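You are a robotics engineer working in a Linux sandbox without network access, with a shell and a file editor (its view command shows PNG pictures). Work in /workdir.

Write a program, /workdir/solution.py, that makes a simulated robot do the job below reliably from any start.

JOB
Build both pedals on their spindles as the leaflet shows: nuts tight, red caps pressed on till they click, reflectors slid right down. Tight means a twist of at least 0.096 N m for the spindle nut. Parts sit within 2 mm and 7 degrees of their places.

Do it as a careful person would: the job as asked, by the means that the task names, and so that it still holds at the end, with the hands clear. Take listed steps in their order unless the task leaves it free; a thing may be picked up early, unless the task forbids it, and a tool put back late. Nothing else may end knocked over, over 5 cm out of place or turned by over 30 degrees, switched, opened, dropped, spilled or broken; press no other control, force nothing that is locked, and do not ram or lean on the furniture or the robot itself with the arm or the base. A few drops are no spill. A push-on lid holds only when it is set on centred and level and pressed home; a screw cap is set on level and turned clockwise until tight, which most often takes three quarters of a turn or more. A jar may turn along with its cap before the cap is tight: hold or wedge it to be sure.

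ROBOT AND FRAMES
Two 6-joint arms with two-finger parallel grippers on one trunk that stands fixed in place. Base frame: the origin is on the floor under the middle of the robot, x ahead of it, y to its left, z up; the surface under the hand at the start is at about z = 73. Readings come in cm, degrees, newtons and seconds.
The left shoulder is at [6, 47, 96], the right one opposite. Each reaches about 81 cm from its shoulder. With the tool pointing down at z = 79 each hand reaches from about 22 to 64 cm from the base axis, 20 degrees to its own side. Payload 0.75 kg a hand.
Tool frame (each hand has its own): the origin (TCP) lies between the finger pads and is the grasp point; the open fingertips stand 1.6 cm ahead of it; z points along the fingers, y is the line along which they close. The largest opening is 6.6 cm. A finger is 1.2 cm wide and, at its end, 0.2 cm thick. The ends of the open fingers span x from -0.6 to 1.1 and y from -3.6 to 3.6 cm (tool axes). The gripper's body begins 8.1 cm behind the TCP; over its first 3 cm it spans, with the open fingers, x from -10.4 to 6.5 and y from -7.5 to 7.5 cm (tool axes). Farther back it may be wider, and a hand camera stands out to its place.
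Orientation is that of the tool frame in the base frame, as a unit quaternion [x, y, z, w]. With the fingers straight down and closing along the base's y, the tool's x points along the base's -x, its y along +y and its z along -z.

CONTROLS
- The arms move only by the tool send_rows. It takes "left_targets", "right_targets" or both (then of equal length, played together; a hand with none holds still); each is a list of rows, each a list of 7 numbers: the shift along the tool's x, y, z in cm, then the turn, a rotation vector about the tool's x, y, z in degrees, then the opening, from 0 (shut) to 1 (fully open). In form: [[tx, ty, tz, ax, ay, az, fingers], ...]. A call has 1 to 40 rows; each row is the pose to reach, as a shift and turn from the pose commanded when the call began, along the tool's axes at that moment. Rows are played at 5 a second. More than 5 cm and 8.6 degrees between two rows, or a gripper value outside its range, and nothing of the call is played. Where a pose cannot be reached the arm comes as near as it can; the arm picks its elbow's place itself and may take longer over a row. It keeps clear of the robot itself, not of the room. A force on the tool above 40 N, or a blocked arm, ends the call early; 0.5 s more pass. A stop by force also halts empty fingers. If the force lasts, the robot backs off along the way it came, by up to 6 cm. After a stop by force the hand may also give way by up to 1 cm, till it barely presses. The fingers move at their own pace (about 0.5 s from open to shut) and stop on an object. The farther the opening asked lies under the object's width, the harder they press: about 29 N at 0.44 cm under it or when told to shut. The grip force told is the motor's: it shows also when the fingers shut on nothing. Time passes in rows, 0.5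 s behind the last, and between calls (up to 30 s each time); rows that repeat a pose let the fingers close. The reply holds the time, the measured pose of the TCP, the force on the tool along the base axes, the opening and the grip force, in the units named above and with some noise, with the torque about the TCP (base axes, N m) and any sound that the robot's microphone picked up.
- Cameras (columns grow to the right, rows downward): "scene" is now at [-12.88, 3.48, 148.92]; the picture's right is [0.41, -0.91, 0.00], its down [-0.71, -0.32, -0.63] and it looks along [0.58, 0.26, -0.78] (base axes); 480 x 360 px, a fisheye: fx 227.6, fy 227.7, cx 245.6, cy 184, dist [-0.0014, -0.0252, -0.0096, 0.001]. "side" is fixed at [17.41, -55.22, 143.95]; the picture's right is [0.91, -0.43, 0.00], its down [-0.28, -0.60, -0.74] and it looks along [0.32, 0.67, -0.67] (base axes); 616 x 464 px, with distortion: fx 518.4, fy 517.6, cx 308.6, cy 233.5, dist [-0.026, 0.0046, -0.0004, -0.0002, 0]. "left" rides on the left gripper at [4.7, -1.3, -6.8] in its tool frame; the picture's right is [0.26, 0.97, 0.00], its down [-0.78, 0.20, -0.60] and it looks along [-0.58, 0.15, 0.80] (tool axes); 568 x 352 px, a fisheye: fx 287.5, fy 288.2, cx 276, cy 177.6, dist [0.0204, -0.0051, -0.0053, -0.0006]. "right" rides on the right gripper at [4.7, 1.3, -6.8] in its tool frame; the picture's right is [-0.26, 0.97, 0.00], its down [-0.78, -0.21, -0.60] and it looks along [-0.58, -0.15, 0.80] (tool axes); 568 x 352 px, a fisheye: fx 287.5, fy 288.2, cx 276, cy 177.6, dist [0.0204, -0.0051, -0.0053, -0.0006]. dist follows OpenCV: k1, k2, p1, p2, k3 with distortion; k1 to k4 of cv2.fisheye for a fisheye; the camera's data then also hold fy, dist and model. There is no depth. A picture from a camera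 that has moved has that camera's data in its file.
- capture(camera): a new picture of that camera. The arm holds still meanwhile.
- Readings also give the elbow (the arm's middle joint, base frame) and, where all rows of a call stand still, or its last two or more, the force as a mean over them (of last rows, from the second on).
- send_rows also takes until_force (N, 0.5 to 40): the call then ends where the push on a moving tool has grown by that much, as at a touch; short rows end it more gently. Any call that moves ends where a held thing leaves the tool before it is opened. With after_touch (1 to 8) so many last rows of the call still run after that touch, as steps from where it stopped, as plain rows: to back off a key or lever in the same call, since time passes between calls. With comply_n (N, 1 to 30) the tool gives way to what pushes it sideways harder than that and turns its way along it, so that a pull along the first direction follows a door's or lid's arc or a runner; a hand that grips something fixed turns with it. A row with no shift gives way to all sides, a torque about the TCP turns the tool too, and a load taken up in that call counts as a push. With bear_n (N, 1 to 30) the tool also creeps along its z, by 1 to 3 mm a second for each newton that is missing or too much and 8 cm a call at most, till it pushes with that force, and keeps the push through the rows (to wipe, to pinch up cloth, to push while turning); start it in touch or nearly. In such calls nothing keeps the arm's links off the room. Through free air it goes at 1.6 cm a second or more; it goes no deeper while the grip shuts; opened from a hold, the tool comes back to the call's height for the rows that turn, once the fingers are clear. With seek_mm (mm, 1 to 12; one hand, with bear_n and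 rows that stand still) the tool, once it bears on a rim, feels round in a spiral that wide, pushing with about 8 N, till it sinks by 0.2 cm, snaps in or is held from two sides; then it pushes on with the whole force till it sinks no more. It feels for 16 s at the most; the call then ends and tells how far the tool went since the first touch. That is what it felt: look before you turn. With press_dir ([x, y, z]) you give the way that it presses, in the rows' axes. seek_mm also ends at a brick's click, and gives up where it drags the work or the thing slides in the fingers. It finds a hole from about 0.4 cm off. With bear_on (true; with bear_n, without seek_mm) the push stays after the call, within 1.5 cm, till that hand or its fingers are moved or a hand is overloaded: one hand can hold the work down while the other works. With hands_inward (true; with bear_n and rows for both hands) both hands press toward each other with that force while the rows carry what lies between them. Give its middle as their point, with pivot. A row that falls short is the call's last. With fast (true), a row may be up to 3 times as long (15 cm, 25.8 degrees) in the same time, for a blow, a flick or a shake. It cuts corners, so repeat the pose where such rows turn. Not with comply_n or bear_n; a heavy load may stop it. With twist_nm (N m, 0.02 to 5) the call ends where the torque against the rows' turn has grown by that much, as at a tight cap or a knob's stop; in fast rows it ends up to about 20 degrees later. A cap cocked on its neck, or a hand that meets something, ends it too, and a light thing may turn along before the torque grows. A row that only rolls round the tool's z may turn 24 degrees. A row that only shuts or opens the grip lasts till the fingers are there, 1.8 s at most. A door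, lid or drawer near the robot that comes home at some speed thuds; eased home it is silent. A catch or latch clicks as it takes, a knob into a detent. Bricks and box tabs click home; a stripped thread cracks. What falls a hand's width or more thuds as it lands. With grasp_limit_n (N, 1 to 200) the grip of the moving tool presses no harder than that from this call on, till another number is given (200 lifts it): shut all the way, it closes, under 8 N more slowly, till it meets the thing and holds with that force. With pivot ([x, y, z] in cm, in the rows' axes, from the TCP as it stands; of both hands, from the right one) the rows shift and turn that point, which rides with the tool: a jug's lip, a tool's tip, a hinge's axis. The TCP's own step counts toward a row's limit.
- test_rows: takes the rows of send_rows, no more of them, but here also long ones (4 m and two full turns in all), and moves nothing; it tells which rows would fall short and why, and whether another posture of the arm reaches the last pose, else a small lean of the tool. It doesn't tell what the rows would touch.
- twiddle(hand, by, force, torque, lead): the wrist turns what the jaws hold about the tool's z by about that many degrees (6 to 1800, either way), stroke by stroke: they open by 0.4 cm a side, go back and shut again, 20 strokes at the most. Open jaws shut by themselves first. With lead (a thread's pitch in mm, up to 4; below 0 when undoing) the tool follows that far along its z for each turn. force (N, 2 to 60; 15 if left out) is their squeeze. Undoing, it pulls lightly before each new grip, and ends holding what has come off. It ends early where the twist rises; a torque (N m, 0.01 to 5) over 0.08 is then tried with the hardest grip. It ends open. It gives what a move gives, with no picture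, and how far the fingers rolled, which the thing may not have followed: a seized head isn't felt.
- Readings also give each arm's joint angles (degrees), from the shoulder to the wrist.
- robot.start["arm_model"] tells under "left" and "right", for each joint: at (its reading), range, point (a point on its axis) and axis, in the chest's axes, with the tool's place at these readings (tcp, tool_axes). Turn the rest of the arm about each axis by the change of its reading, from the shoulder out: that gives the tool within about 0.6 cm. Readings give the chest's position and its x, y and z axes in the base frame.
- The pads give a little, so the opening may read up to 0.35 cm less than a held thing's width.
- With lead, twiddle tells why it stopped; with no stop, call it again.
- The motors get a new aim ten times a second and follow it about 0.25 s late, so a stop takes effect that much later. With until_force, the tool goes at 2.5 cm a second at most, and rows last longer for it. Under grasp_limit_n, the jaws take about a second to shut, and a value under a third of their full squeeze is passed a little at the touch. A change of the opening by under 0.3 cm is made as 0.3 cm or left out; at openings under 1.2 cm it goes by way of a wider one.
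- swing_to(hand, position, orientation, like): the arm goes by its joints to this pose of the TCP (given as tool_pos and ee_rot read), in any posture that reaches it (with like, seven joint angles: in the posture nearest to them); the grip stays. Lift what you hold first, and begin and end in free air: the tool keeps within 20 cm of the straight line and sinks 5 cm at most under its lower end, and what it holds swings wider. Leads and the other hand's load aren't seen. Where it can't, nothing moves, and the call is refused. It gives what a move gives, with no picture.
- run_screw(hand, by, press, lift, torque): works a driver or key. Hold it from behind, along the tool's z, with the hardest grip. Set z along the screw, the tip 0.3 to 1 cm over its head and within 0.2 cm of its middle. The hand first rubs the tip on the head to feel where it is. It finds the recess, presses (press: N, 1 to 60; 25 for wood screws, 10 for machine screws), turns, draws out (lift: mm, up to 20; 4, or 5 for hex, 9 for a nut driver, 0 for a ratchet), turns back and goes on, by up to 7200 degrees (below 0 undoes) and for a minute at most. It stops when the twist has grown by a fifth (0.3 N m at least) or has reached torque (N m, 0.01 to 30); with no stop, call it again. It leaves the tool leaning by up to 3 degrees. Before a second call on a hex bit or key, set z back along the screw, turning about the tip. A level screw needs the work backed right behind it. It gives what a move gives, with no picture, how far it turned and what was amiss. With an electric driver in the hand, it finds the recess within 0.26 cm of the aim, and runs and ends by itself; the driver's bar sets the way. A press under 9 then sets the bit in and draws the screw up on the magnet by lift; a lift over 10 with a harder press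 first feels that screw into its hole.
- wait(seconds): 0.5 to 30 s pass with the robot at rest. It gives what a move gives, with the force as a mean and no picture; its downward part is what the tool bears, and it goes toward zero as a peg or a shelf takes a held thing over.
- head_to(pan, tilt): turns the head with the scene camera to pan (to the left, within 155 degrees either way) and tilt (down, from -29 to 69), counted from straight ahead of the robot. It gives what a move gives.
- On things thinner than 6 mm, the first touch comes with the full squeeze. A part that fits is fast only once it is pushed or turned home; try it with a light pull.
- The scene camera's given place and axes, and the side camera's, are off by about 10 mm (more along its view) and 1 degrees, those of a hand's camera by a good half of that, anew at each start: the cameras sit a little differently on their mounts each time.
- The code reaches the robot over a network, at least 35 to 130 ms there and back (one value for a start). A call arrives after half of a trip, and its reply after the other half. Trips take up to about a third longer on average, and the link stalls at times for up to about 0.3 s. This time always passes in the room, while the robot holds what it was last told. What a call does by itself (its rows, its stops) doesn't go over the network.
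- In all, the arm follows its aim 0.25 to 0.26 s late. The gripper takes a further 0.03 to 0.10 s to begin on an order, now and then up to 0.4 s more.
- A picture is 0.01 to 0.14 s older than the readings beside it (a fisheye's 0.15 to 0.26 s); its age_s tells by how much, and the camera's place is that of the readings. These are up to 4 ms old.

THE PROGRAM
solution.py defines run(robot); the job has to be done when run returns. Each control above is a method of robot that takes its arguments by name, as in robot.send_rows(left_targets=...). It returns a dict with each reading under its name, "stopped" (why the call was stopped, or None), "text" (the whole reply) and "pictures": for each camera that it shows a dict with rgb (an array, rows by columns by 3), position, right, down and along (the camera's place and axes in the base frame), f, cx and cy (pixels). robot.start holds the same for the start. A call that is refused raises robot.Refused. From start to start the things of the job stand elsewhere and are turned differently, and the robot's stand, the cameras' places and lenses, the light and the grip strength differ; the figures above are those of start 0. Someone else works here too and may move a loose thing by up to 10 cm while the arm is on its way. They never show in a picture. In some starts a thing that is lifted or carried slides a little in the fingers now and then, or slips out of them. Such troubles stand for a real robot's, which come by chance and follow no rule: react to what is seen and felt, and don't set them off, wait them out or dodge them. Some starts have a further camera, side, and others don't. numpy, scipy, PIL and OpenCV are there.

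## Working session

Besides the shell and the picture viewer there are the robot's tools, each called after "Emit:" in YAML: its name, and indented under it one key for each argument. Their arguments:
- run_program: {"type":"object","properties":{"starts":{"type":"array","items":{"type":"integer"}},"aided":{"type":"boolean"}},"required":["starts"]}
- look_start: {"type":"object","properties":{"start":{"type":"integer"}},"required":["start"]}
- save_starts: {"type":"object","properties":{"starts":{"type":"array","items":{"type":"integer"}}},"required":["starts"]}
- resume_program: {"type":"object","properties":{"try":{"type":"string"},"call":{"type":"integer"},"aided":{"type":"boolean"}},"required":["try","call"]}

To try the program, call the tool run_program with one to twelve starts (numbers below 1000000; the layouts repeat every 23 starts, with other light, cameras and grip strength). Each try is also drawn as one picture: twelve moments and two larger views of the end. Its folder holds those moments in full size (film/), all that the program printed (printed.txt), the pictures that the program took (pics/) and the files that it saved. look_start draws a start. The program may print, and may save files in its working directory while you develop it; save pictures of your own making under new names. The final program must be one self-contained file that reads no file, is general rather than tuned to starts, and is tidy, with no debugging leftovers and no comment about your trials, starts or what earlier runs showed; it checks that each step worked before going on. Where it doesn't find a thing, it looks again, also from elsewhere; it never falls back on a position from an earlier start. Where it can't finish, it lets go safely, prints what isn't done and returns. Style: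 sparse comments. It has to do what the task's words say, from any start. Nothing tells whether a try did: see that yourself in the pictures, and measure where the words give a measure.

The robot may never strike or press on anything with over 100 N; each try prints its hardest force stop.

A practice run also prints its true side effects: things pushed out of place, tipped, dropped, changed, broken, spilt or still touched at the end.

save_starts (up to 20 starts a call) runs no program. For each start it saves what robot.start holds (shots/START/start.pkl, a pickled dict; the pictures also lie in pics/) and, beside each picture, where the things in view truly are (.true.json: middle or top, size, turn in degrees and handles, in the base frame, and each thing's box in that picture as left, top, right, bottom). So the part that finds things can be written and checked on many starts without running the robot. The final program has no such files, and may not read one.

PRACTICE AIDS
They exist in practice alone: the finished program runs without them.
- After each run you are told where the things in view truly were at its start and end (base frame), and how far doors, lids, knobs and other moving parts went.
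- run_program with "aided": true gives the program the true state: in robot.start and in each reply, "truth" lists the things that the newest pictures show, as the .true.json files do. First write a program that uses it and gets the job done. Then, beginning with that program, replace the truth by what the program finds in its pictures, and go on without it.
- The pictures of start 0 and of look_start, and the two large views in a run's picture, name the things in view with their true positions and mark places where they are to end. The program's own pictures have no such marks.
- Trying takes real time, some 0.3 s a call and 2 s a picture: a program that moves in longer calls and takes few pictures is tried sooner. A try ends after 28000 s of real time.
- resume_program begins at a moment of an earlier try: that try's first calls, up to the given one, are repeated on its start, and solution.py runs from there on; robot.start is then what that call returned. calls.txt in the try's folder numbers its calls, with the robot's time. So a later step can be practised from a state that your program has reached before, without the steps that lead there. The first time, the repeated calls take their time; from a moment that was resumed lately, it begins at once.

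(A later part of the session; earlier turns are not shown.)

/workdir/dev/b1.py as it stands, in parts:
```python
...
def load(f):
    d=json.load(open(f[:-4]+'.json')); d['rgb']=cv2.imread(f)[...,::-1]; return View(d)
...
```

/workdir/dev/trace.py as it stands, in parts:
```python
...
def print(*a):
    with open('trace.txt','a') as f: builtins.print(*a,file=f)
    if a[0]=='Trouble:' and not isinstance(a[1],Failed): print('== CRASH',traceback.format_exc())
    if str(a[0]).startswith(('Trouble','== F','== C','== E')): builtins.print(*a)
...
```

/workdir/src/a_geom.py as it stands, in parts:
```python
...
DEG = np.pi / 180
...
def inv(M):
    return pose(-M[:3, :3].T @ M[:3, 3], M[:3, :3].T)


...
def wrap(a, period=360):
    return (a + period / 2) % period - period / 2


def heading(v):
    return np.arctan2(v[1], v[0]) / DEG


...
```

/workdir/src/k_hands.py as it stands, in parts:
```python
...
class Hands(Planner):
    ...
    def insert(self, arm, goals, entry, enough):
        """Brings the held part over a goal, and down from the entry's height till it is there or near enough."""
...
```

Emit:
run_program:
  starts: [222,252,207,257,111,109,110,104]
  aided: true

```text
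start 222: the program ran to its end; ended at 1952 s after 1339 calls; force stops 0; side effects: none; picture: runs/058_start222/film.png
truly, at the start (base frame, cm): pedal body middle [62.5, 12.7, 77.7], turned 21.0 degrees; pedal bearing middle [55.5, 11.0, 75.3], turned -90.0 degrees; amber reflector middle [54.5, 19.0, 77.0], turned -90.0 degrees; amber reflector middle [54.5, 24.5, 77.0], turned -90.0 degrees; pedal body middle [63.2, -24.3, 77.7], turned 87.0 degrees; pedal bearing middle [55.5, -22.0, 75.3], turned -90.0 degrees; amber reflector middle [54.5, -30.0, 77.0], turned -90.0 degrees; amber reflector middle [54.5, -35.5, 77.0], turned -90.0 degrees; spindle nut middle [47.6, 1.0, 74.6], turned -59.0 degrees; dust cap middle [36.5, 16.5, 74.1], turned -105.0 degrees; spindle nut middle [44.7, -21.4, 74.6], turned -11.0 degrees; dust cap middle [38.1, -26.8, 74.1], turned -45.0 degrees; blue nipple driver middle [36.2, 44.0, 79.6], turned -90.0 degrees; driver holder middle [36.0, 44.0, 75.3], turned -90.0 degrees; rim plug middle [25.3, 42.6, 75.2], turned -90.0 degrees; rim plug middle [21.7, 42.6, 75.2], turned -90.0 degrees
truly, at the end (base frame, cm): pedal body middle [58.7, 1.0, 80.3], turned 87.0 degrees; pedal bearing middle [58.7, 1.0, 83.7], turned -103.0 degrees; amber reflector middle [58.9, 4.9, 80.3], turned -93.0 degrees; amber reflector middle [58.5, -2.9, 80.3], turned -93.0 degrees; pedal body middle [58.3, -11.4, 80.3], turned 87.0 degrees; pedal bearing middle [58.4, -11.4, 83.7], turned -87.0 degrees; amber reflector middle [58.1, -15.3, 80.3], turned -93.0 degrees; amber reflector middle [58.5, -7.5, 80.3], turned 87.0 degrees; spindle nut middle [58.7, 1.0, 84.4], turned -89.0 degrees; dust cap middle [58.7, 1.0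, 84.3], turned 123.0 degrees; spindle nut middle [58.4, -11.4, 84.4], turned 173.0 degrees; dust cap middle [58.3, -11.4, 84.3], turned 134.0 degrees; blue nipple driver middle [36.2, 44.0, 79.6], turned -90.0 degrees; rim plug middle [25.3, 42.6, 75.2], turned -90.0 degrees; rim plug middle [21.7, 42.6, 75.2], turned -90.0 degrees; rim plug middle [25.3, 46.2, 75.2], turned -90.0 degrees
== END call 1339 cpu 58

start 252: the program ran to its end; ended at 2056 s after 1450 calls; force stops 0; side effects: none; picture: runs/058_start252/film.png
truly, at the start (base frame, cm): pedal body middle [67.8, 20.3, 77.7], turned -40.0 degrees; pedal bearing middle [55.5, 21.0, 75.3], turned -90.0 degrees; amber reflector middle [54.5, 29.0, 77.0], turned -90.0 degrees; amber reflector middle [54.5, 34.5, 77.0], turned -90.0 degrees; pedal body middle [63.3, -13.6, 77.7], turned -18.0 degrees; pedal bearing middle [55.5, -12.0, 75.3], turned -90.0 degrees; amber reflector middle [54.5, -20.0, 77.0], turned -90.0 degrees; amber reflector middle [54.5, -25.5, 77.0], turned -90.0 degrees; spindle nut middle [40.2, 14.8, 73.9], turned -88.0 degrees; dust cap middle [49.2, 27.3, 75.3], turned 59.0 degrees; spindle nut middle [48.6, -12.7, 74.6], turned 141.0 degrees; dust cap middle [35.9, -18.1, 74.1], turned 163.0 degrees; blue nipple driver middle [36.2, 54.0, 79.6], turned -90.0 degrees; pedal holder middle [58.5, 4.5, 79.6], turned -90.0 degrees; pedal parts board middle [56.5, 4.5, 74.7], turned -90.0 degrees; rim plug middle [25.3, 52.6, 75.2], turned -90.0 degrees
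truly, at the end (base frame, cm): pedal body middle [58.3, 10.5, 80.3], turned -89.0 degrees; pedal bearing middle [58.3, 10.5, 83.7], turned -69.0 degrees; amber reflector middle [58.2, 14.4, 80.3], turned -89.0 degrees; amber reflector middle [58.3, 6.6, 80.3], turned -89.0 degrees; pedal body middle [58.7, -1.9, 80.3], turned -87.0 degrees; pedal bearing middle [58.6, -1.9, 83.7], turned -112.0 degrees; amber reflector middle [58.8, -5.8, 80.3], turned -87.0 degrees; amber reflector middle [58.4, 2.0, 80.3], turned -87.0 degrees; spindle nut middle [58.3, 10.5, 84.4], turned -9.0 degrees; dust cap middle [58.3, 10.5, 84.3], turned -127.0 degrees; spindle nut middle [58.6, -1.9, 84.4], turned 152.0 degrees; dust cap middle [58.7, -1.9, 84.3], turned 90.0 degrees; blue nipple driver middle [36.2, 54.0, 79.6], turned -90.0 degrees; rim plug middle [25.3, 52.6, 75.2], turned -90.0 degrees; rim plug middle [21.7, 52.6, 75.2], turned -90.0 degrees; driver holder middle [36.0, 54.0, 75.3], turned -90.0 degrees
== END call 1450 cpu 62

start 207: the program ran to its end; ended at 2390 s after 1720 calls; force stops 0; side effects: none; picture: runs/058_start207/film.png
truly, at the start (base frame, cm): pedal body middle [65.6, 16.8, 77.7], turned 28.0 degrees; pedal bearing middle [55.5, 16.0, 75.3], turned -90.0 degrees; amber reflector middle [54.5, 24.0, 77.0], turned -90.0 degrees; amber reflector middle [54.5, 29.5, 77.0], turned -90.0 degrees; pedal body middle [64.7, -15.7, 77.7], turned 19.0 degrees; pedal bearing middle [55.5, -17.0, 75.3], turned -90.0 degrees; amber reflector middle [54.5, -25.0, 77.0], turned -90.0 degrees; amber reflector middle [54.5, -30.5, 77.0], turned -90.0 degrees; spindle nut middle [42.9, 14.9, 74.6], turned 28.0 degrees; dust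 cap middle [36.8, 20.7, 74.1], turned -153.0 degrees; spindle nut middle [47.0, -17.0, 74.6], turned -90.0 degrees; dust cap middle [41.9, -23.9, 75.3], turned -177.0 degrees; blue nipple driver middle [36.2, 49.0, 79.6], turned -90.0 degrees; pedal holder middle [58.5, -0.5, 79.6], turned -90.0 degrees; rim plug middle [25.3, 47.6, 75.2], turned -90.0 degrees; pedal parts board middle [56.5, -0.5, 74.7], turned -90.0 degrees
truly, at the end (base frame, cm): pedal body middle [58.5, 5.8, 80.3], turned 89.0 degrees; pedal bearing middle [58.5, 5.9, 83.7], turned -99.0 degrees; amber reflector middle [58.5, 9.7, 80.3], turned -91.0 degrees; amber reflector middle [58.4, 2.0, 80.3], turned -91.0 degrees; pedal body middle [58.3, -6.6, 80.3], turned 88.0 degrees; pedal bearing middle [58.3, -6.6, 83.7], turned -111.0 degrees; amber reflector middle [58.2, -10.4, 80.3], turned -92.0 degrees; amber reflector middle [58.5, -2.6, 80.3], turned -92.0 degrees; spindle nut middle [58.5, 5.8, 84.4], turned 6.0 degrees; dust cap middle [58.5, 5.8, 84.3], turned -19.0 degrees; spindle nut middle [58.4, -6.6, 84.4], turned -91.0 degrees; dust cap middle [58.3, -6.6, 84.3], turned 2.0 degrees; blue nipple driver middle [36.2, 49.0, 79.6], turned -90.0 degrees; rim plug middle [25.3, 47.6, 75.2], turned -90.0 degrees; rim plug middle [21.7, 47.6, 75.2], turned -90.0 degrees; driver holder middle [36.0, 49.0, 75.3], turned -90.0 degrees
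Trouble: stopped in row 7 (right hand): the held thing left the tool; the commanded pose is now the measured one
Trouble: a place is out of reach
Trouble: a reflector does not go down
== END call 1720 cpu 76

start 257: the program ran to its end; ended at 1889 s after 1323 calls; force stops 1, the hardest at 40 N; side effects: none; picture: runs/058_start257/film.png
truly, at the start (base frame, cm): pedal body middle [68.0, 13.5, 77.7], turned 51.0 degrees; pedal bearing middle [55.5, 21.0, 75.3], turned -90.0 degrees; amber reflector middle [54.5, 29.0, 77.0], turned -90.0 degrees; amber reflector middle [54.5, 34.5, 77.0], turned -90.0 degrees; pedal body middle [61.1, -12.9, 77.7], turned 123.0 degrees; pedal bearing middle [55.5, -12.0, 75.3], turned -90.0 degrees; amber reflector middle [54.5, -20.0, 77.0], turned -90.0 degrees; amber reflector middle [54.5, -25.5, 77.0], turned -90.0 degrees; spindle nut middle [47.8, 14.3, 74.6], turned -178.0 degrees; dust cap middle [37.0, 22.8, 74.1], turned -77.0 degrees; spindle nut middle [40.5, -10.7, 73.9], turned 90.0 degrees; dust cap middle [36.8, -15.0, 74.1], turned -29.0 degrees; blue nipple driver middle [36.2, 54.0, 79.6], turned -90.0 degrees; driver holder middle [36.0, 54.0, 75.3], turned -90.0 degrees; rim plug middle [25.3, 52.6, 75.2], turned -90.0 degrees; pedal holder middle [58.5, 4.5, 79.6], turned -90.0 degrees
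truly, at the end (base frame, cm): pedal body middle [58.5, 10.7, 80.3], turned 89.0 degrees; pedal bearing middle [58.5, 10.7, 83.7], turned -101.0 degrees; amber reflector middle [58.6, 14.6, 80.3], turned -91.0 degrees; amber reflector middle [58.4, 6.8, 80.3], turned -91.0 degrees; pedal body middle [58.6, -1.7, 80.3], turned -90.0 degrees; pedal bearing middle [58.5, -1.7, 83.7], turned -81.0 degrees; amber reflector middle [58.5, -5.7, 80.3], turned -90.0 degrees; amber reflector middle [58.6, 2.2, 80.3], turned -90.0 degrees; spindle nut middle [58.5, 10.7, 84.4], turned -109.0 degrees; dust cap middle [58.5, 10.7, 84.3], turned 152.0 degrees; spindle nut middle [58.6, -1.7, 84.4], turned 29.0 degrees; dust cap middle [58.6, -1.7, 84.3], turned -178.0 degrees; blue nipple driver middle [36.2, 54.0, 79.6], turned -90.0 degrees; rim plug middle [21.7, 52.6, 75.2], turned -90.0 degrees; driver holder middle [36.0, 54.0, 75.3], turned -90.0 degrees; plug rack middle [23.5, 58.0, 74.1], turned -90.0 degrees
== END call 1323 cpu 62

start 111: the program ran to its end; ended at 1995 s after 1368 calls; force stops 0; side effects: none; picture: runs/058_start111/film.png
truly, at the start (base frame, cm): pedal body middle [68.6, 23.2, 77.7], turned -113.0 degrees; pedal bearing middle [55.5, 21.0, 75.3], turned -90.0 degrees; amber reflector middle [54.5, 29.0, 77.0], turned -90.0 degrees; amber reflector middle [54.5, 34.5, 77.0], turned -90.0 degrees; pedal body middle [62.8, -17.7, 77.7], turned -19.0 degrees; pedal bearing middle [55.5, -12.0, 75.3], turned -90.0 degrees; amber reflector middle [54.5, -20.0, 77.0], turned -90.0 degrees; amber reflector middle [54.5, -25.5, 77.0], turned -90.0 degrees; spindle nut middle [35.7, 25.7, 73.4], turned -98.0 degrees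; dust cap middle [35.8, 23.2, 74.1], turned -92.0 degrees; spindle nut middle [39.8, -13.5, 73.4], turned 139.0 degrees; dust cap middle [45.5, -18.2, 75.3], turned 76.0 degrees; pedal holder middle [58.5, 4.5, 79.6], turned -90.0 degrees; pedal parts board middle [56.5, 4.5, 74.7], turned -90.0 degrees; blue nipple driver middle [36.2, 54.0, 79.6], turned -90.0 degrees; rim plug middle [25.3, 52.6, 75.2], turned -90.0 degrees
truly, at the end (base frame, cm): pedal body middle [58.4, 10.7, 80.3], turned 91.0 degrees; pedal bearing middle [58.4, 10.7, 83.7], turned -69.0 degrees; amber reflector middle [58.3, 14.6, 80.3], turned -89.0 degrees; amber reflector middle [58.4, 6.7, 80.3], turned -89.0 degrees; pedal body middle [58.6, -1.7, 80.3], turned 92.0 degrees; pedal bearing middle [58.6, -1.7, 83.7], turned -82.0 degrees; amber reflector middle [58.7, -5.6, 80.3], turned -88.0 degrees; amber reflector middle [58.5, 2.2, 80.3], turned -88.0 degrees; spindle nut middle [58.4, 10.7, 84.4], turned 132.0 degrees; dust cap middle [58.4, 10.7, 84.3], turned 137.0 degrees; dust cap middle [58.6, -1.7, 84.3], turned -92.0 degrees; blue nipple driver middle [36.2, 54.0, 79.6], turned -90.0 degrees; rim plug middle [25.3, 52.6, 75.2], turned -90.0 degrees; rim plug middle [21.7, 52.6, 75.2], turned -90.0 degrees; driver holder middle [36.0, 54.0, 75.3], turned -90.0 degrees; rim plug middle [25.3, 56.2, 75.2], turned -90.0 degrees
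== END call 1368 cpu 64

start 109: the program ran to its end; ended at 2065 s after 1428 calls; force stops 0; side effects: none; picture: runs/058_start109/film.png
truly, at the start (base frame, cm): pedal body middle [63.2, 8.8, 77.7], turned 1.0 degrees; pedal bearing middle [55.5, 11.0, 75.3], turned -90.0 degrees; amber reflector middle [54.5, 19.0, 77.0], turned -90.0 degrees; amber reflector middle [54.5, 24.5, 77.0], turned -90.0 degrees; pedal body middle [62.9, -23.3, 77.7], turned 29.0 degrees; pedal bearing middle [55.5, -22.0, 75.3], turned -90.0 degrees; amber reflector middle [54.5, -30.0, 77.0], turned -90.0 degrees; amber reflector middle [54.5, -35.5, 77.0], turned -90.0 degrees; spindle nut middle [48.3, 5.9, 74.6], turned -109.0 degrees; dust cap middle [36.4, 8.9, 74.1], turned -70.0 degrees; spindle nut middle [31.2, -22.5, 73.4], turned 37.0 degrees; dust cap middle [42.2, -28.4, 75.3], turned -80.0 degrees; blue nipple driver middle [36.2, 44.0, 79.6], turned -90.0 degrees; driver holder middle [36.0, 44.0, 75.3], turned -90.0 degrees; rim plug middle [25.3, 42.6, 75.2], turned -90.0 degrees; rim plug middle [21.7, 42.6, 75.2], turned -90.0 degrees
truly, at the end (base frame, cm): pedal body middle [58.5, 0.7, 80.3], turned -90.0 degrees; pedal bearing middle [58.5, 0.7, 83.7], turned -104.0 degrees; amber reflector middle [58.5, 4.6, 80.3], turned -90.0 degrees; amber reflector middle [58.5, -3.2, 80.3], turned -90.0 degrees; pedal body middle [58.4, -11.7, 80.3], turned 89.0 degrees; pedal bearing middle [58.4, -11.7, 83.7], turned -82.0 degrees; amber reflector middle [58.3, -15.6, 80.3], turned -91.0 degrees; amber reflector middle [58.4, -7.8, 80.3], turned -91.0 degrees; spindle nut middle [58.5, 0.7, 84.4], turned -158.0 degrees; dust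 cap middle [58.5, 0.7, 84.3], turned 129.0 degrees; spindle nut middle [58.4, -11.7, 84.4], turned -110.0 degrees; dust cap middle [58.4, -11.7, 84.3], turned 139.0 degrees; blue nipple driver middle [36.2, 44.0, 79.6], turned -90.0 degrees; driver holder middle [36.0, 44.0, 75.3], turned -90.0 degrees; plug rack middle [23.5, 48.0, 74.1], turned -90.0 degrees; front wheel middle [35.5, 69.5, 93.0], turned -90.0 degrees
Trouble: a nut does not lie as it seemed to
== END call 1428 cpu 67

start 110: the program ran to its end; ended at 1963 s after 1286 calls; force stops 1, the hardest at 40 N; side effects: none; picture: runs/058_start110/film.png
truly, at the start (base frame, cm): pedal body middle [64.4, 22.7, 77.7], turned 98.0 degrees; pedal bearing middle [55.5, 21.0, 75.3], turned -90.0 degrees; amber reflector middle [54.5, 29.0, 77.0], turned -90.0 degrees; amber reflector middle [54.5, 34.5, 77.0], turned -90.0 degrees; pedal body middle [69.9, 7.9, 77.7], turned -76.0 degrees; pedal bearing middle [55.5, -12.0, 75.3], turned -90.0 degrees; amber reflector middle [54.5, -20.0, 77.0], turned -90.0 degrees; amber reflector middle [54.5, -25.5, 77.0], turned -90.0 degrees; spindle nut middle [36.4, 15.3, 73.4], turned -110.0 degrees; dust cap middle [43.1, 27.1, 75.3], turned -169.0 degrees; spindle nut middle [46.4, -15.4, 74.6], turned 113.0 degrees; dust cap middle [39.5, -17.6, 74.1], turned 146.0 degrees; blue nipple driver middle [36.2, 54.0, 79.6], turned -90.0 degrees; driver holder middle [36.0, 54.0, 75.3], turned -90.0 degrees; rim plug middle [25.3, 52.6, 75.2], turned -90.0 degrees; rim plug middle [21.7, 52.6, 75.2], turned -90.0 degrees
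truly, at the end (base frame, cm): pedal body middle [58.4, 10.6, 80.3], turned 90.0 degrees; pedal bearing middle [58.4, 10.6, 83.7], turned -146.0 degrees; amber reflector middle [58.4, 14.5, 80.3], turned -90.0 degrees; amber reflector middle [58.4, 6.7, 80.3], turned -90.0 degrees; pedal body middle [58.5, -1.8, 80.3], turned -89.0 degrees; pedal bearing middle [58.5, -1.8, 83.7], turned -116.0 degrees; amber reflector middle [58.6, -5.7, 80.3], turned -89.0 degrees; amber reflector middle [58.4, 2.1, 80.3], turned -89.0 degrees; spindle nut middle [58.4, 10.6, 84.4], turned 84.0 degrees; dust cap middle [58.4, 10.6, 84.3], turned -9.0 degrees; spindle nut middle [58.5, -1.8, 84.4], turned -53.0 degrees; dust cap middle [58.5, -1.8, 84.3], turned -9.0 degrees; blue nipple driver middle [36.2, 54.0, 79.6], turned -90.0 degrees; driver holder middle [36.0, 54.0, 75.3], turned -90.0 degrees; plug rack middle [23.5, 58.0, 74.1], turned -90.0 degrees; rim plug middle [25.3, 59.8, 75.2], turned -90.0 degrees
== END call 1286 cpu 61

start 104: the program ran to its end; ended at 1807 s after 1218 calls; force stops 0; side effects: none; picture: runs/058_start104/film.png
truly, at the start (base frame, cm): pedal body middle [63.3, 21.0, 77.7], turned -63.0 degrees; pedal bearing middle [55.5, 21.0, 75.3], turned -90.0 degrees; amber reflector middle [54.5, 29.0, 77.0], turned -90.0 degrees; amber reflector middle [54.5, 34.5, 77.0], turned -90.0 degrees; pedal body middle [59.4, -15.8, 77.7], turned 92.0 degrees; pedal bearing middle [55.5, -12.0, 75.3], turned -90.0 degrees; amber reflector middle [54.5, -20.0, 77.0], turned -90.0 degrees; amber reflector middle [54.5, -25.5, 77.0], turned -90.0 degrees; spindle nut middle [39.7, 19.1, 73.9], turned 92.0 degrees; dust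 cap middle [49.2, 29.9, 75.3], turned 29.0 degrees; spindle nut middle [49.7, -12.5, 74.6], turned -63.0 degrees; dust cap middle [41.3, -15.2, 75.3], turned -23.0 degrees; pedal parts board middle [56.5, 4.5, 74.7], turned -90.0 degrees; pedal holder middle [58.5, 4.5, 79.6], turned -90.0 degrees; blue nipple driver middle [36.2, 54.0, 79.6], turned -90.0 degrees; rim plug middle [25.3, 52.6, 75.2], turned -90.0 degrees
truly, at the end (base frame, cm): pedal body middle [58.4, 10.5, 80.3], turned -90.0 degrees; pedal bearing middle [58.4, 10.5, 83.7], turned -71.0 degrees; amber reflector middle [58.4, 14.4, 80.3], turned -90.0 degrees; amber reflector middle [58.4, 6.6, 80.3], turned -90.0 degrees; pedal body middle [58.4, -1.9, 80.3], turned 88.0 degrees; pedal bearing middle [58.4, -1.9, 83.7], turned -87.0 degrees; amber reflector middle [58.3, -5.8, 80.3], turned -92.0 degrees; amber reflector middle [58.5, 2.0, 80.3], turned -92.0 degrees; spindle nut middle [58.4, 10.5, 84.4], turned -154.0 degrees; dust cap middle [58.4, 10.5, 84.3], turned 150.0 degrees; dust cap middle [58.4, -1.9, 84.3], turned -177.0 degrees; blue nipple driver middle [36.2, 54.0, 79.6], turned -90.0 degrees; driver holder middle [36.0, 54.0, 75.3], turned -90.0 degrees; plug rack middle [23.5, 58.0, 74.1], turned -90.0 degrees
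== END call 1218 cpu 57
```

```bash
cd /workdir; grep -a -n "Trouble\|^==" runs/058_start207/trace.txt | cut -c1-150; echo; grep -a -n -B14 -A10 "Trouble: a place is out" runs/058_start207/trace.txt | cut -c1-210
```

```text
1:== 0 finding the board call 0 cpu 1
8:== 1 finding the parts call 6 cpu 1
22:== 2 drawing the holder near call 65 cpu 10
33:== 3 the left body call 116 cpu 12
49:== 4 the right body call 227 cpu 16
57:Trouble: stopped in row 7 (right hand): the held thing left the tool; the commanded pose is now the measured one
77:== 5 the left bearing call 358 cpu 22
108:== 6 the right bearing call 446 cpu 25
138:== 7 the left nut call 533 cpu 28
164:== 8 the right nut call 644 cpu 33
190:== 9 the left cap call 754 cpu 36
231:== 10 the right cap call 885 cpu 45
259:== 11 the left inner reflector call 967 cpu 49
271:== 12 the left outer reflector call 1044 cpu 52
283:== 13 the right inner reflector call 1123 cpu 55
318:Trouble: a place is out of reach
319:== 14 the right outer reflector call 1320 cpu 60
347:Trouble: a reflector does not go down
373:== 15 pushing back call 1654 cpu 74
390:== 16 withdraw call 1716 cpu 76
391:== END call 1720 cpu 76

304-1261   sink 2.95 off[-0.13 -0.08] at[-0.09 -0.01] F[2.1 1.  6. ]
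305-1264   look r b0.87 h0.59 0.88 ref[ 0.1  -2.09  9.22] t[ 1. -1.] y88 [err[ 0.  -0.   0.1] T3 z9.1 Y-93] in[-1.04 -0.03  5.65]
306-1274   sink 2.98 off[0.   0.15] at[-0.02  0.18] F[-5.4 -6.5  4.2]
307-1300   sink 1.00 off[-0.   -0.15] at[-0.01 -0.19] F[ 8.6 11.6 -1.3]
308-1304   look r b0.86 h0.71 1.00 ref[ 0.03 -2.29  3.42] t[ 1. -0.] y89 [err[ 0.  -0.1  0.1] T0 z3.3 Y-93] LOW:reflector0.20
309-1304 approach ref[ 0.03 -2.29  3.42] t[ 1. -0.] y89
310-1309   look r b- h1.00 1.00 ref[ 0.04 -2.27  3.22] t[0. 0.] y89 [err[ 0.  -0.1 -0.1] T0 z3.3 Y-93]
311-1312   look r b- h1.00 - ref[ 0.05 -2.25  3.26] t[ 0. -0.] y89 [err[ 0.  -0.1 -0. ] T0 z3.3 Y-93]
312-1313     push [0.11 0.04] z 9.39 [-5.4 -6.2  0.8]
313-1314     push [ 0.   -0.02] z 8.99 [5.7 6.9 5.9]
314-1315     push [-0.03  0.11] z 9.02 [ 7.9 10.5 -2.9]
315-1316     push [-0.01  0.01] z 8.99 [2.4 3.1 9.1]
316-1317     push [0.   0.01] z 8.97 [ 5.7  6.1 15.2]
317-1318     push [0.02 0.01] z 8.96 [-1.7 -1.8 16.4]
318:Trouble: a place is out of reach
319-== 14 the right outer reflector call 1320 cpu 60
320-1320 pick ('ref[  9.7  -24.73  -0.01] t[-0.  0.] y91', 'right', 'tilt 5 az -181 flip 1 open 2.4')
321-1325   look r b0.72 h0.51 0.89 ref[  9.7  -24.73  -0.01] t[-0.  0.] y91 [err[ 0.1  0.1 -0. ] T0 z0.0 Y-90]
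322-1328   look r b0.74 h0.50 0.90 ref[  9.7  -24.73  -0.01] t[-0.  0.] y91 [err[ 0.1  0.1 -0. ] T0 z0.0 Y-90]
323-1334   look r b0.74 h0.33 0.94 ref[  9.7  -24.73  -0.01] t[-0.  0.] y91 [err[ 0.1  0.1 -0. ] T0 z0.0 Y-90] LOW:holder0.33
324-1337   attach 0.45
325-1340   look r b0.71 h0.54 0.82 ref[  9.82 -24.62   2.91] t[-1.  0.] y91 [err[0.  0.1 0. ] T0 z2.9 Y-91] in[-0.2  -0.    5.89]
326-1345   look r b0.94 h0.52 0.92 ref[ 0.02 -9.87  9.94] t[ 0. -1.] y88 [err[ 0.1  0.1 -0.1] T2 z9.9 Y-93] in[-0.19 -0.01  5.87] LOW:body0.41
327-1350   look r b0.93 h0.51 0.77 ref[-0.04 -9.9   9.35] t[ 1. -1.] y88 [err[ 0. -0.  0.] T2 z9.3 Y-93] in[-0.17 -0.02  5.84] LOW:body0.37
328-1354   look r b0.93 h0.50 0.77 ref[-0.11 -9.92  9.19] t[ 1. -1.] y88 [err[0.  0.  0.1] T2 z9.1 Y-93] in[-0.17 -0.02  5.81] LOW:body0.35
```

```bash
cd /workdir; for s in 257 110; do echo "--- $s"; grep -a -B12 -A4 "force" runs/058_start$s/trace.txt | cut -c1-190 | head -40; done
```

```text
--- 257
621     push [ 0.03 -0.03] z 11.21 [ 0.7 -0.1 13. ]
622     push [ 0.03 -0.03] z 11.20 [ 4.8  4.5 16.7]
623     push [ 0.05 -0.01] z 11.03 [ 9.2  8.9 19.5]
624     push [ 0.05 -0.01] z 11.02 [-5.1 -7.1 12.3]
625     push [ 0.05 -0.  ] z 11.02 [-7.5 -8.3 16.1]
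626     push [ 0.04 -0.06] z 10.65 [10.7  8.6 22.6]
627     push [ 0.05 -0.05] z 10.57 [ 0.1  0.5 21.1]
628     push [ 0.06 -0.06] z 10.35 [ 8.3  6.6 21.9]
629     push [ 0.06 -0.06] z 10.22 [ 7.2  5.5 24.7]
630     push [ 0.07 -0.06] z 10.21 [ 8.7  7.2 27.3]
631     push [ 0.08 -0.05] z 9.88 [ 2.   1.3 22.7]
632     push [ 0.06 -0.03] z 9.89 [-6.5 -8.3 20.9]
633    # send_rows ['stopped in row 4 (right hand): the force on the tool passed its limit at 40 N (the readings are from after the']
637   look r b0.92 h0.98 0.95 bea[-0.04 -6.21  9.29] t[ 0. -0.] y100 [err[-0.  -0.   0.1] T0 z9.2 Y-79]
== 7 the left nut call 637 cpu 34
637 pick ('nut[-0.99 17.05  0.02] t[-0.  0.] y69', 'left', 'tilt 10 az -189 flip 1 open 3.6')
644   look l b1.00 h0.63 0.69 nut[-0.99 17.05  0.02] t[-0.  0.] y69 [err[-0.1  0.   0.1] T0 z0.0 Y-108]
--- 110
518     push [ 0.04 -0.  ] z 11.37 [-1.5 -1.2  6.9]
519     push [0.04 0.  ] z 11.38 [ -9.2 -10.1   8. ]
520     push [-0.03 -0.01] z 11.14 [-1.7 -3.7 11.6]
521     push [-0.05 -0.05] z 11.03 [-1.3 -1.7 13.3]
522     push [-0.04 -0.04] z 11.00 [-5.6 -6.  13.6]
523     push [-0.05 -0.02] z 10.40 [-8.2 -9.4 12. ]
524     push [-0.09 -0.07] z 10.27 [ 9.1 11.   6.4]
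525     push [-0.02 -0.02] z 9.91 [ -9.2 -10.3  14.8]
526     push [-0.05 -0.03] z 9.91 [ 4.2  3.8 23.4]
527     push [-0.03 -0.02] z 9.92 [-10.5 -11.7  18.4]
528     push [-0.04 -0.05] z 9.93 [ 0.1  0.9 29.6]
529     push [-0.04 -0.06] z 9.93 [-1.8 -1.6 31.7]
530    # send_rows ['stopped in row 2 (right hand): the force on the tool passed its limit at 40 N (the readings are from after the']
534   look r b0.92 h0.89 0.93 bea[ 0.03 -6.19  9.24] t[-0.  0.] y70 [err[-0.1  0.   0. ] T0 z9.2 Y-114]
== 7 the left nut call 534 cpu 31
534 pick ('nut[-8.53 15.49 -1.17] t[ 0. -0.] y-3', 'left', 'tilt 10 az -70 flip 1 open 3.6')
542   look l b0.96 h0.54 0.73 nut[-8.53 15.49 -1.17] t[ 0. -0.] y-3 [err[-0.2  0.1  0.1] T0 z-1.2 Y-110]
```

```bash
cd /workdir; sed -n '49,76p;283,303p;329,372p' runs/058_start207/trace.txt | cut -c1-175
```

```text
== 4 the right body call 227 cpu 16
227 pick ('bod[ 19.68 -15.16   0.04] t[-0. -0.] y20', 'right', 'tilt 30 az -141 flip 1 open 4.3')
234   look r b0.92 h0.55 0.81 bod[ 19.68 -15.15   0.05] t[-0. -0.] y20 [err[0.1 0.1 0. ] T0 z0.0 Y19]
237   look r b0.98 h0.39 0.79 bod[ 19.68 -15.15   0.05] t[-0. -0.] y20 [err[0.1 0.1 0. ] T0 z0.0 Y19] LOW:holder0.39 LOW:nut0.25
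243   look r b0.98 h0.42 0.83 bod[ 19.68 -15.15   0.05] t[-0. -0.] y20 [err[0.1 0.1 0.1] T0 z0.0 Y19]
246   attach 2.4
249   look r b1.00 h0.43 0.99 bod[ 19.58 -15.29   1.74] t[0. 1.] y20 [err[0.1 0.1 0.1] T1 z1.6 Y19] in[-3.16  0.07  6.8 ]
250    # send_rows ['stopped in row 7 (right hand): the held thing left the tool; the commanded pose is now the measured one']
Trouble: stopped in row 7 (right hand): the held thing left the tool; the commanded pose is now the measured one
253 lose body
258   look r b0.76 h0.73 - bod[ 19.67 -15.28   8.41] t[1. 1.] y20 [err[0.3 0.  8.4] T0 z0.0 Y17] LOW:reflector0.29
262   look r b0.93 h- - bod[ 19.67 -15.28   8.41] t[1. 1.] y20 [err[0.3 0.  8.4] T0 z0.0 Y17]
262   recover ['cap[ -2.96 -23.88   0.  ] t[-0. -0.] y1 [err[0.1 0.1 0. ] T0 z0.0 Y-177]', 'cap[-8.23 20.5   1.02] t180 y1 [err[-0.1 -0.1  0. ] T180 z-1.2 Y-153]', 'nut[  2.01
262 pick ('bod[ 19.46 -15.1    0.06] t[-0.  0.] y18', 'right', 'tilt 30 az -164 flip 1 open 4.3')
266   look r b0.99 h0.78 0.91 bod[ 19.47 -15.14   0.07] t[-0.  0.] y18 [err[0.1 0.1 0.1] T0 z0.0 Y17] LOW:bearing0.14 LOW:nut0.36
269   look r b0.99 h0.67 0.84 bod[ 19.47 -15.14   0.07] t[-0.  0.] y18 [err[0.1 0.1 0.1] T0 z0.0 Y17]
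275   look r b1.00 h- 0.84 bod[ 19.48 -15.14   0.07] t[-0.  0.] y18 [err[0.1 0.1 0.1] T0 z0.0 Y17]
280   attach 2.43
283   look r b0.97 h- 0.97 bod[ 19.32 -15.14   1.91] t[-0.  1.] y18 [err[0.1 0.2 0.2] T1 z1.6 Y16] in[-3.17  0.04  6.73]
290   look r b1.00 h0.74 0.93 bod[-0.08 -6.1  11.61] t[ 0. -2.] y88 [err[0.  0.2 0. ] T2 z11.4 Y87] in[-2.99  0.    6.84]
299   look r b1.00 h1.00 0.94 bod[ 0.03 -6.24 11.44] t[-0.  1.] y91 [err[0.1 0.1 0. ] T1 z11.3 Y89] in[-2.99 -0.    6.85]
303   look r b1.00 h0.93 0.93 bod[-0.14 -6.22 10.88] t[0. 0.] y90 [err[ 0.1 -0.  -0. ] T0 z10.8 Y89] in[-2.99 -0.    6.85]
332   sink 2.60 off[0 0] at[0.13 0.02] F[-0.9 -3.4  7.5]
336   look r b0.94 h0.94 0.85 bod[-0.07 -6.11  5.43] t[-1. -0.] y91 [err[-0.  -0.  -0.1] T0 z5.4 Y89] in[-2.99 -0.01  6.84]
345   sink 1.36 off[0 0] at[ 0.08 -0.05] F[ -9.3 -10.7   6.1]
349   look r b0.94 h0.67 0.86 bod[-0.01 -6.21  4.14] t[-0.  0.] y90 [err[-0.   0.  -0.1] T0 z4.2 Y89] in[-2.99 -0.01  6.84]
354   sink -0.02 off[0 0] at[ 0.03 -0.09] F[-4.  -2.5  1.3]
358   look r b1.00 h0.89 0.77 bod[-0.02 -6.19  2.58] t[-0.  0.] y90 [err[ 0.1  0.  -0. ] T0 z2.6 Y88]
== 13 the right inner reflector call 1123 cpu 55
1123 pick ('ref[  9.81 -30.21  -0.  ] t[-0. -0.] y92', 'right', 'tilt 15 az -180 flip 1 open 2.4')
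1131   look r b0.82 h0.50 0.91 ref[  9.81 -30.21  -0.  ] t[-0. -0.] y92 [err[ 0.2  0.  -0. ] T0 z0.0 Y-90]
1134   look r b0.87 h0.30 0.89 ref[  9.81 -30.22  -0.01] t[ 0. -0.] y92 [err[ 0.2  0.  -0. ] T0 z0.0 Y-90] LOW:holder0.30
1140   look r b0.76 h- 0.83 ref[  9.81 -30.22  -0.01] t[ 0. -0.] y92 [err[ 0.2  0.  -0. ] T0 z0.0 Y-90]
1143   attach 0.45
1146   look r b0.76 h0.42 0.85 ref[  9.88 -30.12   2.66] t[-1. -0.] y92 [err[ 0.2  0.  -0. ] T0 z2.7 Y-90] in[-1.03 -0.01  5.77]
1151   look r b0.87 h0.78 0.92 ref[-0.32 -2.18  9.23] t[ 0. -1.] y92 [err[ 0.1 -0.1  0. ] T1 z9.2 Y-90] in[-1.01 -0.02  5.76] LOW:reflector0.33
1161   look r b0.88 h0.74 0.82 ref[-0.14 -2.03  8.75] t[-0. -1.] y91 [err[ 0.  -0.1  0. ] T1 z8.7 Y-90] in[-1.   -0.03  5.72] LOW:reflector0.23
1171   look r b0.87 h0.78 0.88 ref[-0.08 -2.06  8.73] t[-0. -0.] y91 [err[-0.  -0.1  0. ] T1 z8.7 Y-90] in[-1.   -0.03  5.72]
1180   sink 3.49 off[0 0] at[ 0.07 -0.01] F[-2.4 -5.1  8.3]
1186   sink 3.49 off[0 0] at[0.11 0.12] F[-3.6 -6.5  7.7]
1190   look r b0.87 h0.73 0.89 ref[-0.15 -2.08  8.89] t[ 0. -0.] y90 [err[ 0.  -0.1  0.1] T1 z8.8 Y-91] in[-1.01 -0.03  5.71] LOW:reflector0.36
1201   sink 3.00 off[0.08 0.  ] at[0.13 0.04] F[ -8.7 -11.8   4.7]
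1211   sink 2.94 off[-0.08  0.  ] at[-0.05  0.04] F[-6.8 -9.9  3.4]
1222   sink 3.00 off[0.04 0.07] at[0.03 0.1 ] F[ 5.6  9.4 -0.5]
1230   sink 2.95 off[-0.04 -0.07] at[ 0.09 -0.02] F[-0.5 -3.2  4.4]
1235   look r b0.86 h0.57 0.88 ref[ 0.12 -2.11  9.15] t[ 1. -1.] y89 [err[ 0.  -0.   0.1] T2 z9.1 Y-93] in[-1.04 -0.03  5.69]
1240   sink 2.94 off[-0.04  0.07] at[-0.01  0.03] F[ -7.9 -11.5   2.7]
1249   sink 2.92 off[ 0.04 -0.07] at[ 0.04 -0.03] F[-3.  -2.8  5.5]
1254   sink 2.95 off[0.13 0.07] at[0.16 0.09] F[-3.1 -5.   3. ]
1361   sink 3.05 off[0 0] at[0.08 0.06] F[-2.4 -3.1  5.9]
1371   sink 3.08 off[0 0] at[0.1  0.06] F[-0.6 -1.4  5.3]
1376   look r b0.94 h0.48 0.72 ref[-0.15 -9.95  8.92] t[ 0. -1.] y88 [err[0.1 0.  0.2] T2 z8.7 Y-93] in[-0.16 -0.02  5.79] LOW:body0.39
1382   sink 3.14 off[0.08 0.  ] at[ 0.1  -0.01] F[-8.3 -7.3  2.7]
1390   sink 3.11 off[-0.08  0.  ] at[-0.02  0.08] F[-1.8 -2.6  6.7]
1396   sink 3.12 off[0.04 0.07] at[0.11 0.12] F[-5.7 -6.5  3.4]
1404   sink 3.13 off[-0.04 -0.07] at[0.05 0.03] F[-6.  -7.6  4. ]
1408   look r b0.91 h0.54 0.74 ref[-0.14 -9.94  8.94] t[-0. -1.] y89 [err[-0.   0.   0.2] T2 z8.7 Y-93] in[-0.15 -0.02  5.76]
1417   sink 3.20 off[-0.04  0.07] at[0.04 0.11] F[-6.7 -7.6  3.6]
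1426   sink 3.17 off[ 0.04 -0.07] at[ 0.07 -0.02] F[-3.4 -3.   6.6]
1433   sink 3.21 off[0.13 0.07] at[0.19 0.09] F[-5.  -6.4  2.6]
1441   sink 3.19 off[-0.13 -0.08] at[-0.02 -0.02] F[-1.  -2.4  5.3]
1446   look r b0.91 h0.50 0.81 ref[-0.2  -9.98  9.24] t[ 0. -0.] y88 [err[0.1 0.  0.1] T1 z9.1 Y-93] in[-0.14 -0.03  5.74]
1456   sink 3.19 off[0.   0.15] at[0.12 0.14] F[-3.9 -3.4  8. ]
1464   sink 3.19 off[-0.   -0.15] at[ 0.09 -0.05] F[-5.9 -4.6  4.5]
1471   sink 3.20 off[-0.13  0.07] at[-0.03  0.13] F[-4.7 -5.6  4.2]
1482   sink 3.18 off[ 0.13 -0.08] at[ 0.23 -0.01] F[-0.8 -2.5  6.1]
1485   look r b0.92 h0.52 0.81 ref[-0.11 -9.84  9.16] t[-0. -1.] y88 [err[0.1 0.  0.3] T1 z8.9 Y-93] in[-0.14 -0.03  5.74]
Trouble: a reflector does not go down
1492   look r b0.81 h0.66 1.00 ref[ -1.79 -21.26   2.34] t[0. 0.] y-69 [err[0.2 0.  0.1] T1 z2.2 Y110] in[-0.13 -0.03  5.72]
1497   sink 0.09 off[0 0] at[0.05 0.06] F[-5.9 -3.3 10.3]
1501   look r b0.85 h0.58 0.94 ref[ -1.73 -20.97  -0.  ] t[-0.  0.] y-70 [err[ 0.1  0.1 -0. ] T0 z0.0 Y110]
1501 pick ('ref[ -1.73 -20.97  -0.  ] t[-0.  0.] y-70', 'right', 'tilt 5 az 19 flip 1 open 2.4')
1504   look r b0.96 h0.72 0.94 ref[ -1.73 -20.97  -0.  ] t[-0.  0.] y-70 [err[ 0.1  0.1 -0. ] T0 z0.0 Y110]
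1507   look r b0.85 h0.73 0.98 ref[ -1.72 -20.97  -0.  ] t[-0.  0.] y-70 [err[ 0.1  0.1 -0. ] T0 z0.0 Y110]
1514   look r b0.83 h0.66 0.97 ref[ -1.72 -20.97  -0.  ] t[-0.  0.] y-69 [err[ 0.1  0.1 -0. ] T0 z0.0 Y110]
1524   attach 0.45
1527   look r b0.87 h0.69 1.00 ref[ -1.6  -20.97   2.6 ] t[-0. -0.] y-69 [err[ 0.1  0.1 -0.1] T0 z2.7 Y110] in[-0.08  0.04  5.89]
1532   look r b0.93 h0.54 0.82 ref[ -0.07 -10.02   9.86] t[ 0. -1.] y89 [err[-0. -0. -0.] T1 z9.8 Y-93] in[-0.07  0.04  5.88]
1536   look r b0.93 h0.55 0.81 ref[-0.07 -9.92  9.35] t[ 1. -0.] y89 [err[0.1 0.1 0. ] T1 z9.3 Y-93] in[-0.06  0.03  5.85] LOW:body0.42
1542   look r b0.94 h0.54 0.75 ref[-0.12 -9.98  9.02] t[ 1. -1.] y88 [err[ 0.  -0.   0.1] T1 z8.9 Y-93] in[-0.06  0.03  5.83]
1548   sink 3.12 off[0 0] at[0.01 0.02] F[-2.7 -3.5  5.1]
1558   sink 3.14 off[0 0] at[ 0.01 -0.02] F[-1.3 -1.8  6.1]
1563   look r b0.91 h0.57 0.86 ref[ -0.17 -10.07   9.23] t[ 0. -1.] y88 [err[ 0.1 -0.   0.1] T1 z9.1 Y-93] in[-0.06  0.03  5.82]
1572   sink 3.14 off[0.08 0.  ] at[ 0.1 -0. ] F[-3.9 -3.9  4.7]
1580   sink 3.13 off[-0.08  0.  ] at[-0.02  0.01] F[-0.4 -1.5  6.2]
1590   sink 3.16 off[0.04 0.07] at[0.1  0.15] F[-7.2 -6.2  2.3]
1601   sink 3.14 off[-0.04 -0.07] at[ 0.05 -0.03] F[1.4 1.1 6.9]
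1605   look r b0.93 h0.54 0.81 ref[-0.06 -9.88  9.04] t[-0. -1.] y88 [err[0.1 0.1 0.1] T1 z8.9 Y-93] in[-0.06  0.03  5.79]
1613   sink 3.16 off[-0.04  0.07] at[-0.02  0.12] F[-1.9 -2.5  5.7]
1620   sink 3.06 off[ 0.04 -0.07] at[ 0.11 -0.16] F[-1.7 -3.4  6.2]
1627   sink 3.16 off[0.13 0.07] at[0.22 0.12] F[1.4 1.  6.7]
1650   sink 0.04 off[-0.13 -0.08] at[-0.04 -0.21] F[-3.7 -4.1  1.7]
1654   look r b0.98 h0.56 0.92 ref[ -0.14 -10.1    3.34] t[ 0. -0.] y90 [err[0.1 0.  0. ] T0 z3.3 Y-93] LOW:body0.42
```

```bash
cd /workdir/dev; cat > bd.py <<'E'
import sys,pickle,glob,numpy as np
sys.path.insert(0,'/workdir/old'); from final_055_board import *
np.set_printoptions(precision=2,suppress=True,linewidth=200)
for r in sys.argv[1:]:
    looks,replies,start=pickle.load(open(f'/workdir/runs/{r}/log.pkl','rb'))
    last=None
    for n,name,P,cam,w,things,sup in looks:
        H=[p for k,p in things if k=='holder']
        if not H: continue
        out=[]
        for (k,p),s in zip(things,sup):
            M=inv(H[0])@p
            if k=='body' and abs(M[0,3])<.5 and abs(M[2,3]-2.6)<.5: out.append((np.r_[M[:3,3]-[0,np.sign(M[1,3])*6.2,2.6],M[:2,2]/DEG,wrap(heading(M[:,0])-90,180)],s,M[1,3]))
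        out.sort(key=lambda o:-o[2])
        if len(sys.argv)==2 and out and (last is None or n>last+40):
            last=n; print(n,name[0],*[f"{o[0]} {o[1] if o[1] is None else round(o[1],2)}" for o in out])
        if len(out)==2: fin=out
    print(r,*[o[0] for o in fin])
E
python bd.py 058_start207; python bd.py $(cd ../runs; ls -d 058* 050*)
```

```text
209 l [  0.02  -0.02   0.01  -0.07  -0.33 -60.9 ] 0.99
258 r [ 0.02 -0.02  0.09 -0.18  0.04 -0.28] 0.74
299 r [ 0.03 -0.03  0.09 -0.18 -0.07 -0.25] 0.86
349 r [ 0.04 -0.03  0.09 -0.3  -0.05 -0.16] 0.44
391 l [ 0.04  0.    0.03 -0.32 -0.06 -0.26] 0.6 [-0.01  0.01  0.01 -0.33  0.13 -0.48] 0.94
446 l [ 0.03 -0.    0.03 -0.27 -0.06 -0.27] 0.86 [-0.01 -0.01  0.05 -0.24 -0.05 -0.56] 0.82
491 r [ 0.04  0.    0.04 -0.25 -0.03 -0.25] 0.66 [-0.   -0.    0.05 -0.26  0.07 -0.52] 0.56
533 r [ 0.04  0.    0.04 -0.26 -0.01 -0.25] 0.94 [-0.   -0.    0.05 -0.26  0.08 -0.53] 0.94
584 l [ 0.03  0.01  0.03 -0.21 -0.01 -0.25] 0.7 [-0.    0.    0.04 -0.24  0.04 -0.53] 1.0
628 l [ 0.03  0.01  0.03 -0.22 -0.01 -0.27] 0.64 [-0.   -0.    0.05 -0.23  0.04 -0.53] 0.95
672 r [ 0.03  0.01  0.02 -0.21 -0.   -0.07] 1.0 [-0.    0.    0.05 -0.2   0.03 -0.52] 0.66
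720 r [ 0.03  0.01  0.03 -0.21  0.   -0.24] 0.67 [-0.    0.    0.05 -0.19  0.04 -0.5 ] 0.6
764 l [ 0.03  0.01  0.03 -0.2   0.   -0.17] 0.86 [-0.    0.    0.05 -0.2   0.06 -0.39] None
807 l [ 0.03  0.01  0.03 -0.2   0.   -0.16] None [-0.    0.    0.05 -0.2   0.06 -0.4 ] None
848 l [ 0.03  0.01  0.03 -0.16  0.   -0.17] 0.89 [-0.    0.    0.05 -0.2   0.06 -0.4 ] None
892 r [ 0.03  0.01  0.03 -0.14  0.01 -0.16] None [-0.    0.    0.05 -0.21  0.06 -0.39] None
933 r [ 0.03  0.01  0.03 -0.15  0.01 -0.16] 0.83 [-0.    0.    0.05 -0.21  0.09 -0.49] 0.55
974 l [ 0.03  0.01  0.03 -0.15  0.02 -0.17] None [ 0.   -0.    0.05 -0.21  0.1  -0.48] 0.8
1044 l [ 0.03  0.01  0.03 -0.17  0.01 -0.15] 0.73 [ 0.    0.    0.04 -0.21  0.09 -0.44] 0.69
1091 l [ 0.03  0.01  0.03 -0.17  0.01 -0.15] 0.52 [-0.02  0.02 -0.4  -0.26 -0.14  1.66] 0.43
1134 r [ 0.03  0.01  0.03 -0.17  0.01 -0.16] None [-0.05  0.03 -0.4   0.04 -0.26  1.62] None
1190 r [ 0.03  0.01  0.03 -0.19  0.   -0.2 ] 0.76 [-0.08  0.02  0.12  0.82 -0.3  -1.09] 0.73
1235 r [ 0.03  0.01  0.03 -0.19  0.   -0.21] 0.75 [-0.08  0.02  0.15  0.92 -0.19 -1.49] 0.77
1304 r [ 0.03  0.01  0.03 -0.2   0.   -0.21] 0.72 [-0.09  0.02  0.14  0.9  -0.18 -1.65] 0.64
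1345 r [ 0.03  0.01  0.03 -0.19 -0.   -0.21] 0.73 [-0.06  0.05  0.14  0.68 -0.5  -1.75] 0.41
1408 r [ 0.03  0.01  0.03 -0.19  0.   -0.21] 0.63 [-0.06  0.04  0.13  0.71 -0.54 -1.77] 0.44
1485 r [ 0.03  0.01  0.03 -0.19  0.   -0.21] 0.66 [-0.07  0.04  0.11  0.73 -0.6  -1.77] 0.49
1527 r [ 0.03  0.01  0.03 -0.19  0.01 -0.22] None [-0.04  0.02  0.08  0.35 -0.35 -1.63] 0.77
1605 r [ 0.03  0.01  0.03 -0.19  0.02 -0.22] 0.66 [-0.03  0.02  0.07  0.35 -0.41 -1.59] 0.57
1654 r [ 0.03  0.01  0.03 -0.19  0.02 -0.22] 0.64 [-0.03  0.02  0.07  0.36 -0.38 -1.6 ] 0.42
1696 r [ 0.03  0.01  0.03 -0.18  0.   -0.21] None [-0.03 -0.    0.07  0.32 -0.2  -1.57] 1.0
058_start207 [ 0.03  0.01  0.03 -0.18  0.   -0.21] [-0.03 -0.    0.07  0.32 -0.2  -1.57]
050_start26 [-0.   -0.02  0.02 -0.15  0.09 -0.17] [ 0.03 -0.    0.04 -0.18  0.02  0.49]
050_start27 [ 0.   -0.04  0.05 -0.01  0.01  0.44] [ 0.02 -0.05  0.04 -0.65  0.47 -0.53]
050_start31 [ 0.01 -0.    0.02  0.07  0.02  0.07] [ 0.01 -0.01  0.08 -0.03  0.09 -0.34]
050_start35 [-0.02  0.04 -0.04  0.26 -0.2  -0.4 ] [-0.04 -0.01  0.04  0.59  0.    0.06]
050_start36 [ 0.05 -0.02 -0.18 -0.05  0.42 -0.79] [-0.   -0.04  0.11  0.14 -0.14  0.22]
050_start38 [-0.01  0.    0.06 -0.03 -0.28 -1.64] [-0.09 -0.02  0.04  0.58 -0.16 -2.28]
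050_start40 [-0.02 -0.    0.06 -0.03 -0.06  0.47] [-0.07 -0.05  0.09 -0.09  0.04 -0.62]
050_start45 [-0.02 -0.    0.06 -0.03 -0.06  0.47] [-0.07 -0.05  0.09 -0.09  0.04 -0.62]
058_start104 [-0.03  0.01  0.06 -0.05 -0.   -0.34] [-0.08 -0.03  0.05 -0.15  0.06 -1.77]
058_start109 [ 0.04 -0.02  0.02 -0.25 -0.17  0.99] [-0.02 -0.03  0.01 -0.19 -0.03 -0.48]
058_start110 [-0.02  0.03  0.04  0.12  0.04 -0.21] [ 0.02 -0.01  0.04  0.09  0.04  1.  ]
058_start111 [ 0.   -0.    0.03 -0.03 -0.03  0.15] [-0.01 -0.04  0.03 -0.05  0.01  0.18]
058_start207 [ 0.03  0.01  0.03 -0.18  0.   -0.21] [-0.03 -0.    0.07  0.32 -0.2  -1.57]
058_start222 [ 0.    0.02  0.01  0.36  0.13 -1.71] [-0.01  0.01  0.01  0.43 -0.39 -1.73]
058_start252 [-0.03  0.02  0.04 -0.04 -0.09 -0.27] [ 0.02 -0.    0.03 -0.06 -0.03  1.08]
058_start257 [-0.03  0.04  0.01  0.11 -0.06 -1.48] [-0.09 -0.05  0.06 -0.25  0.06 -0.52]
```

```bash
cd /workdir/dev; python v.py 058_start207 1354:reflector:6 1408:reflector:6 1190:reflector:6 1654:reflector:6 2>&1 | tail -3
```

```text
(no output)
```

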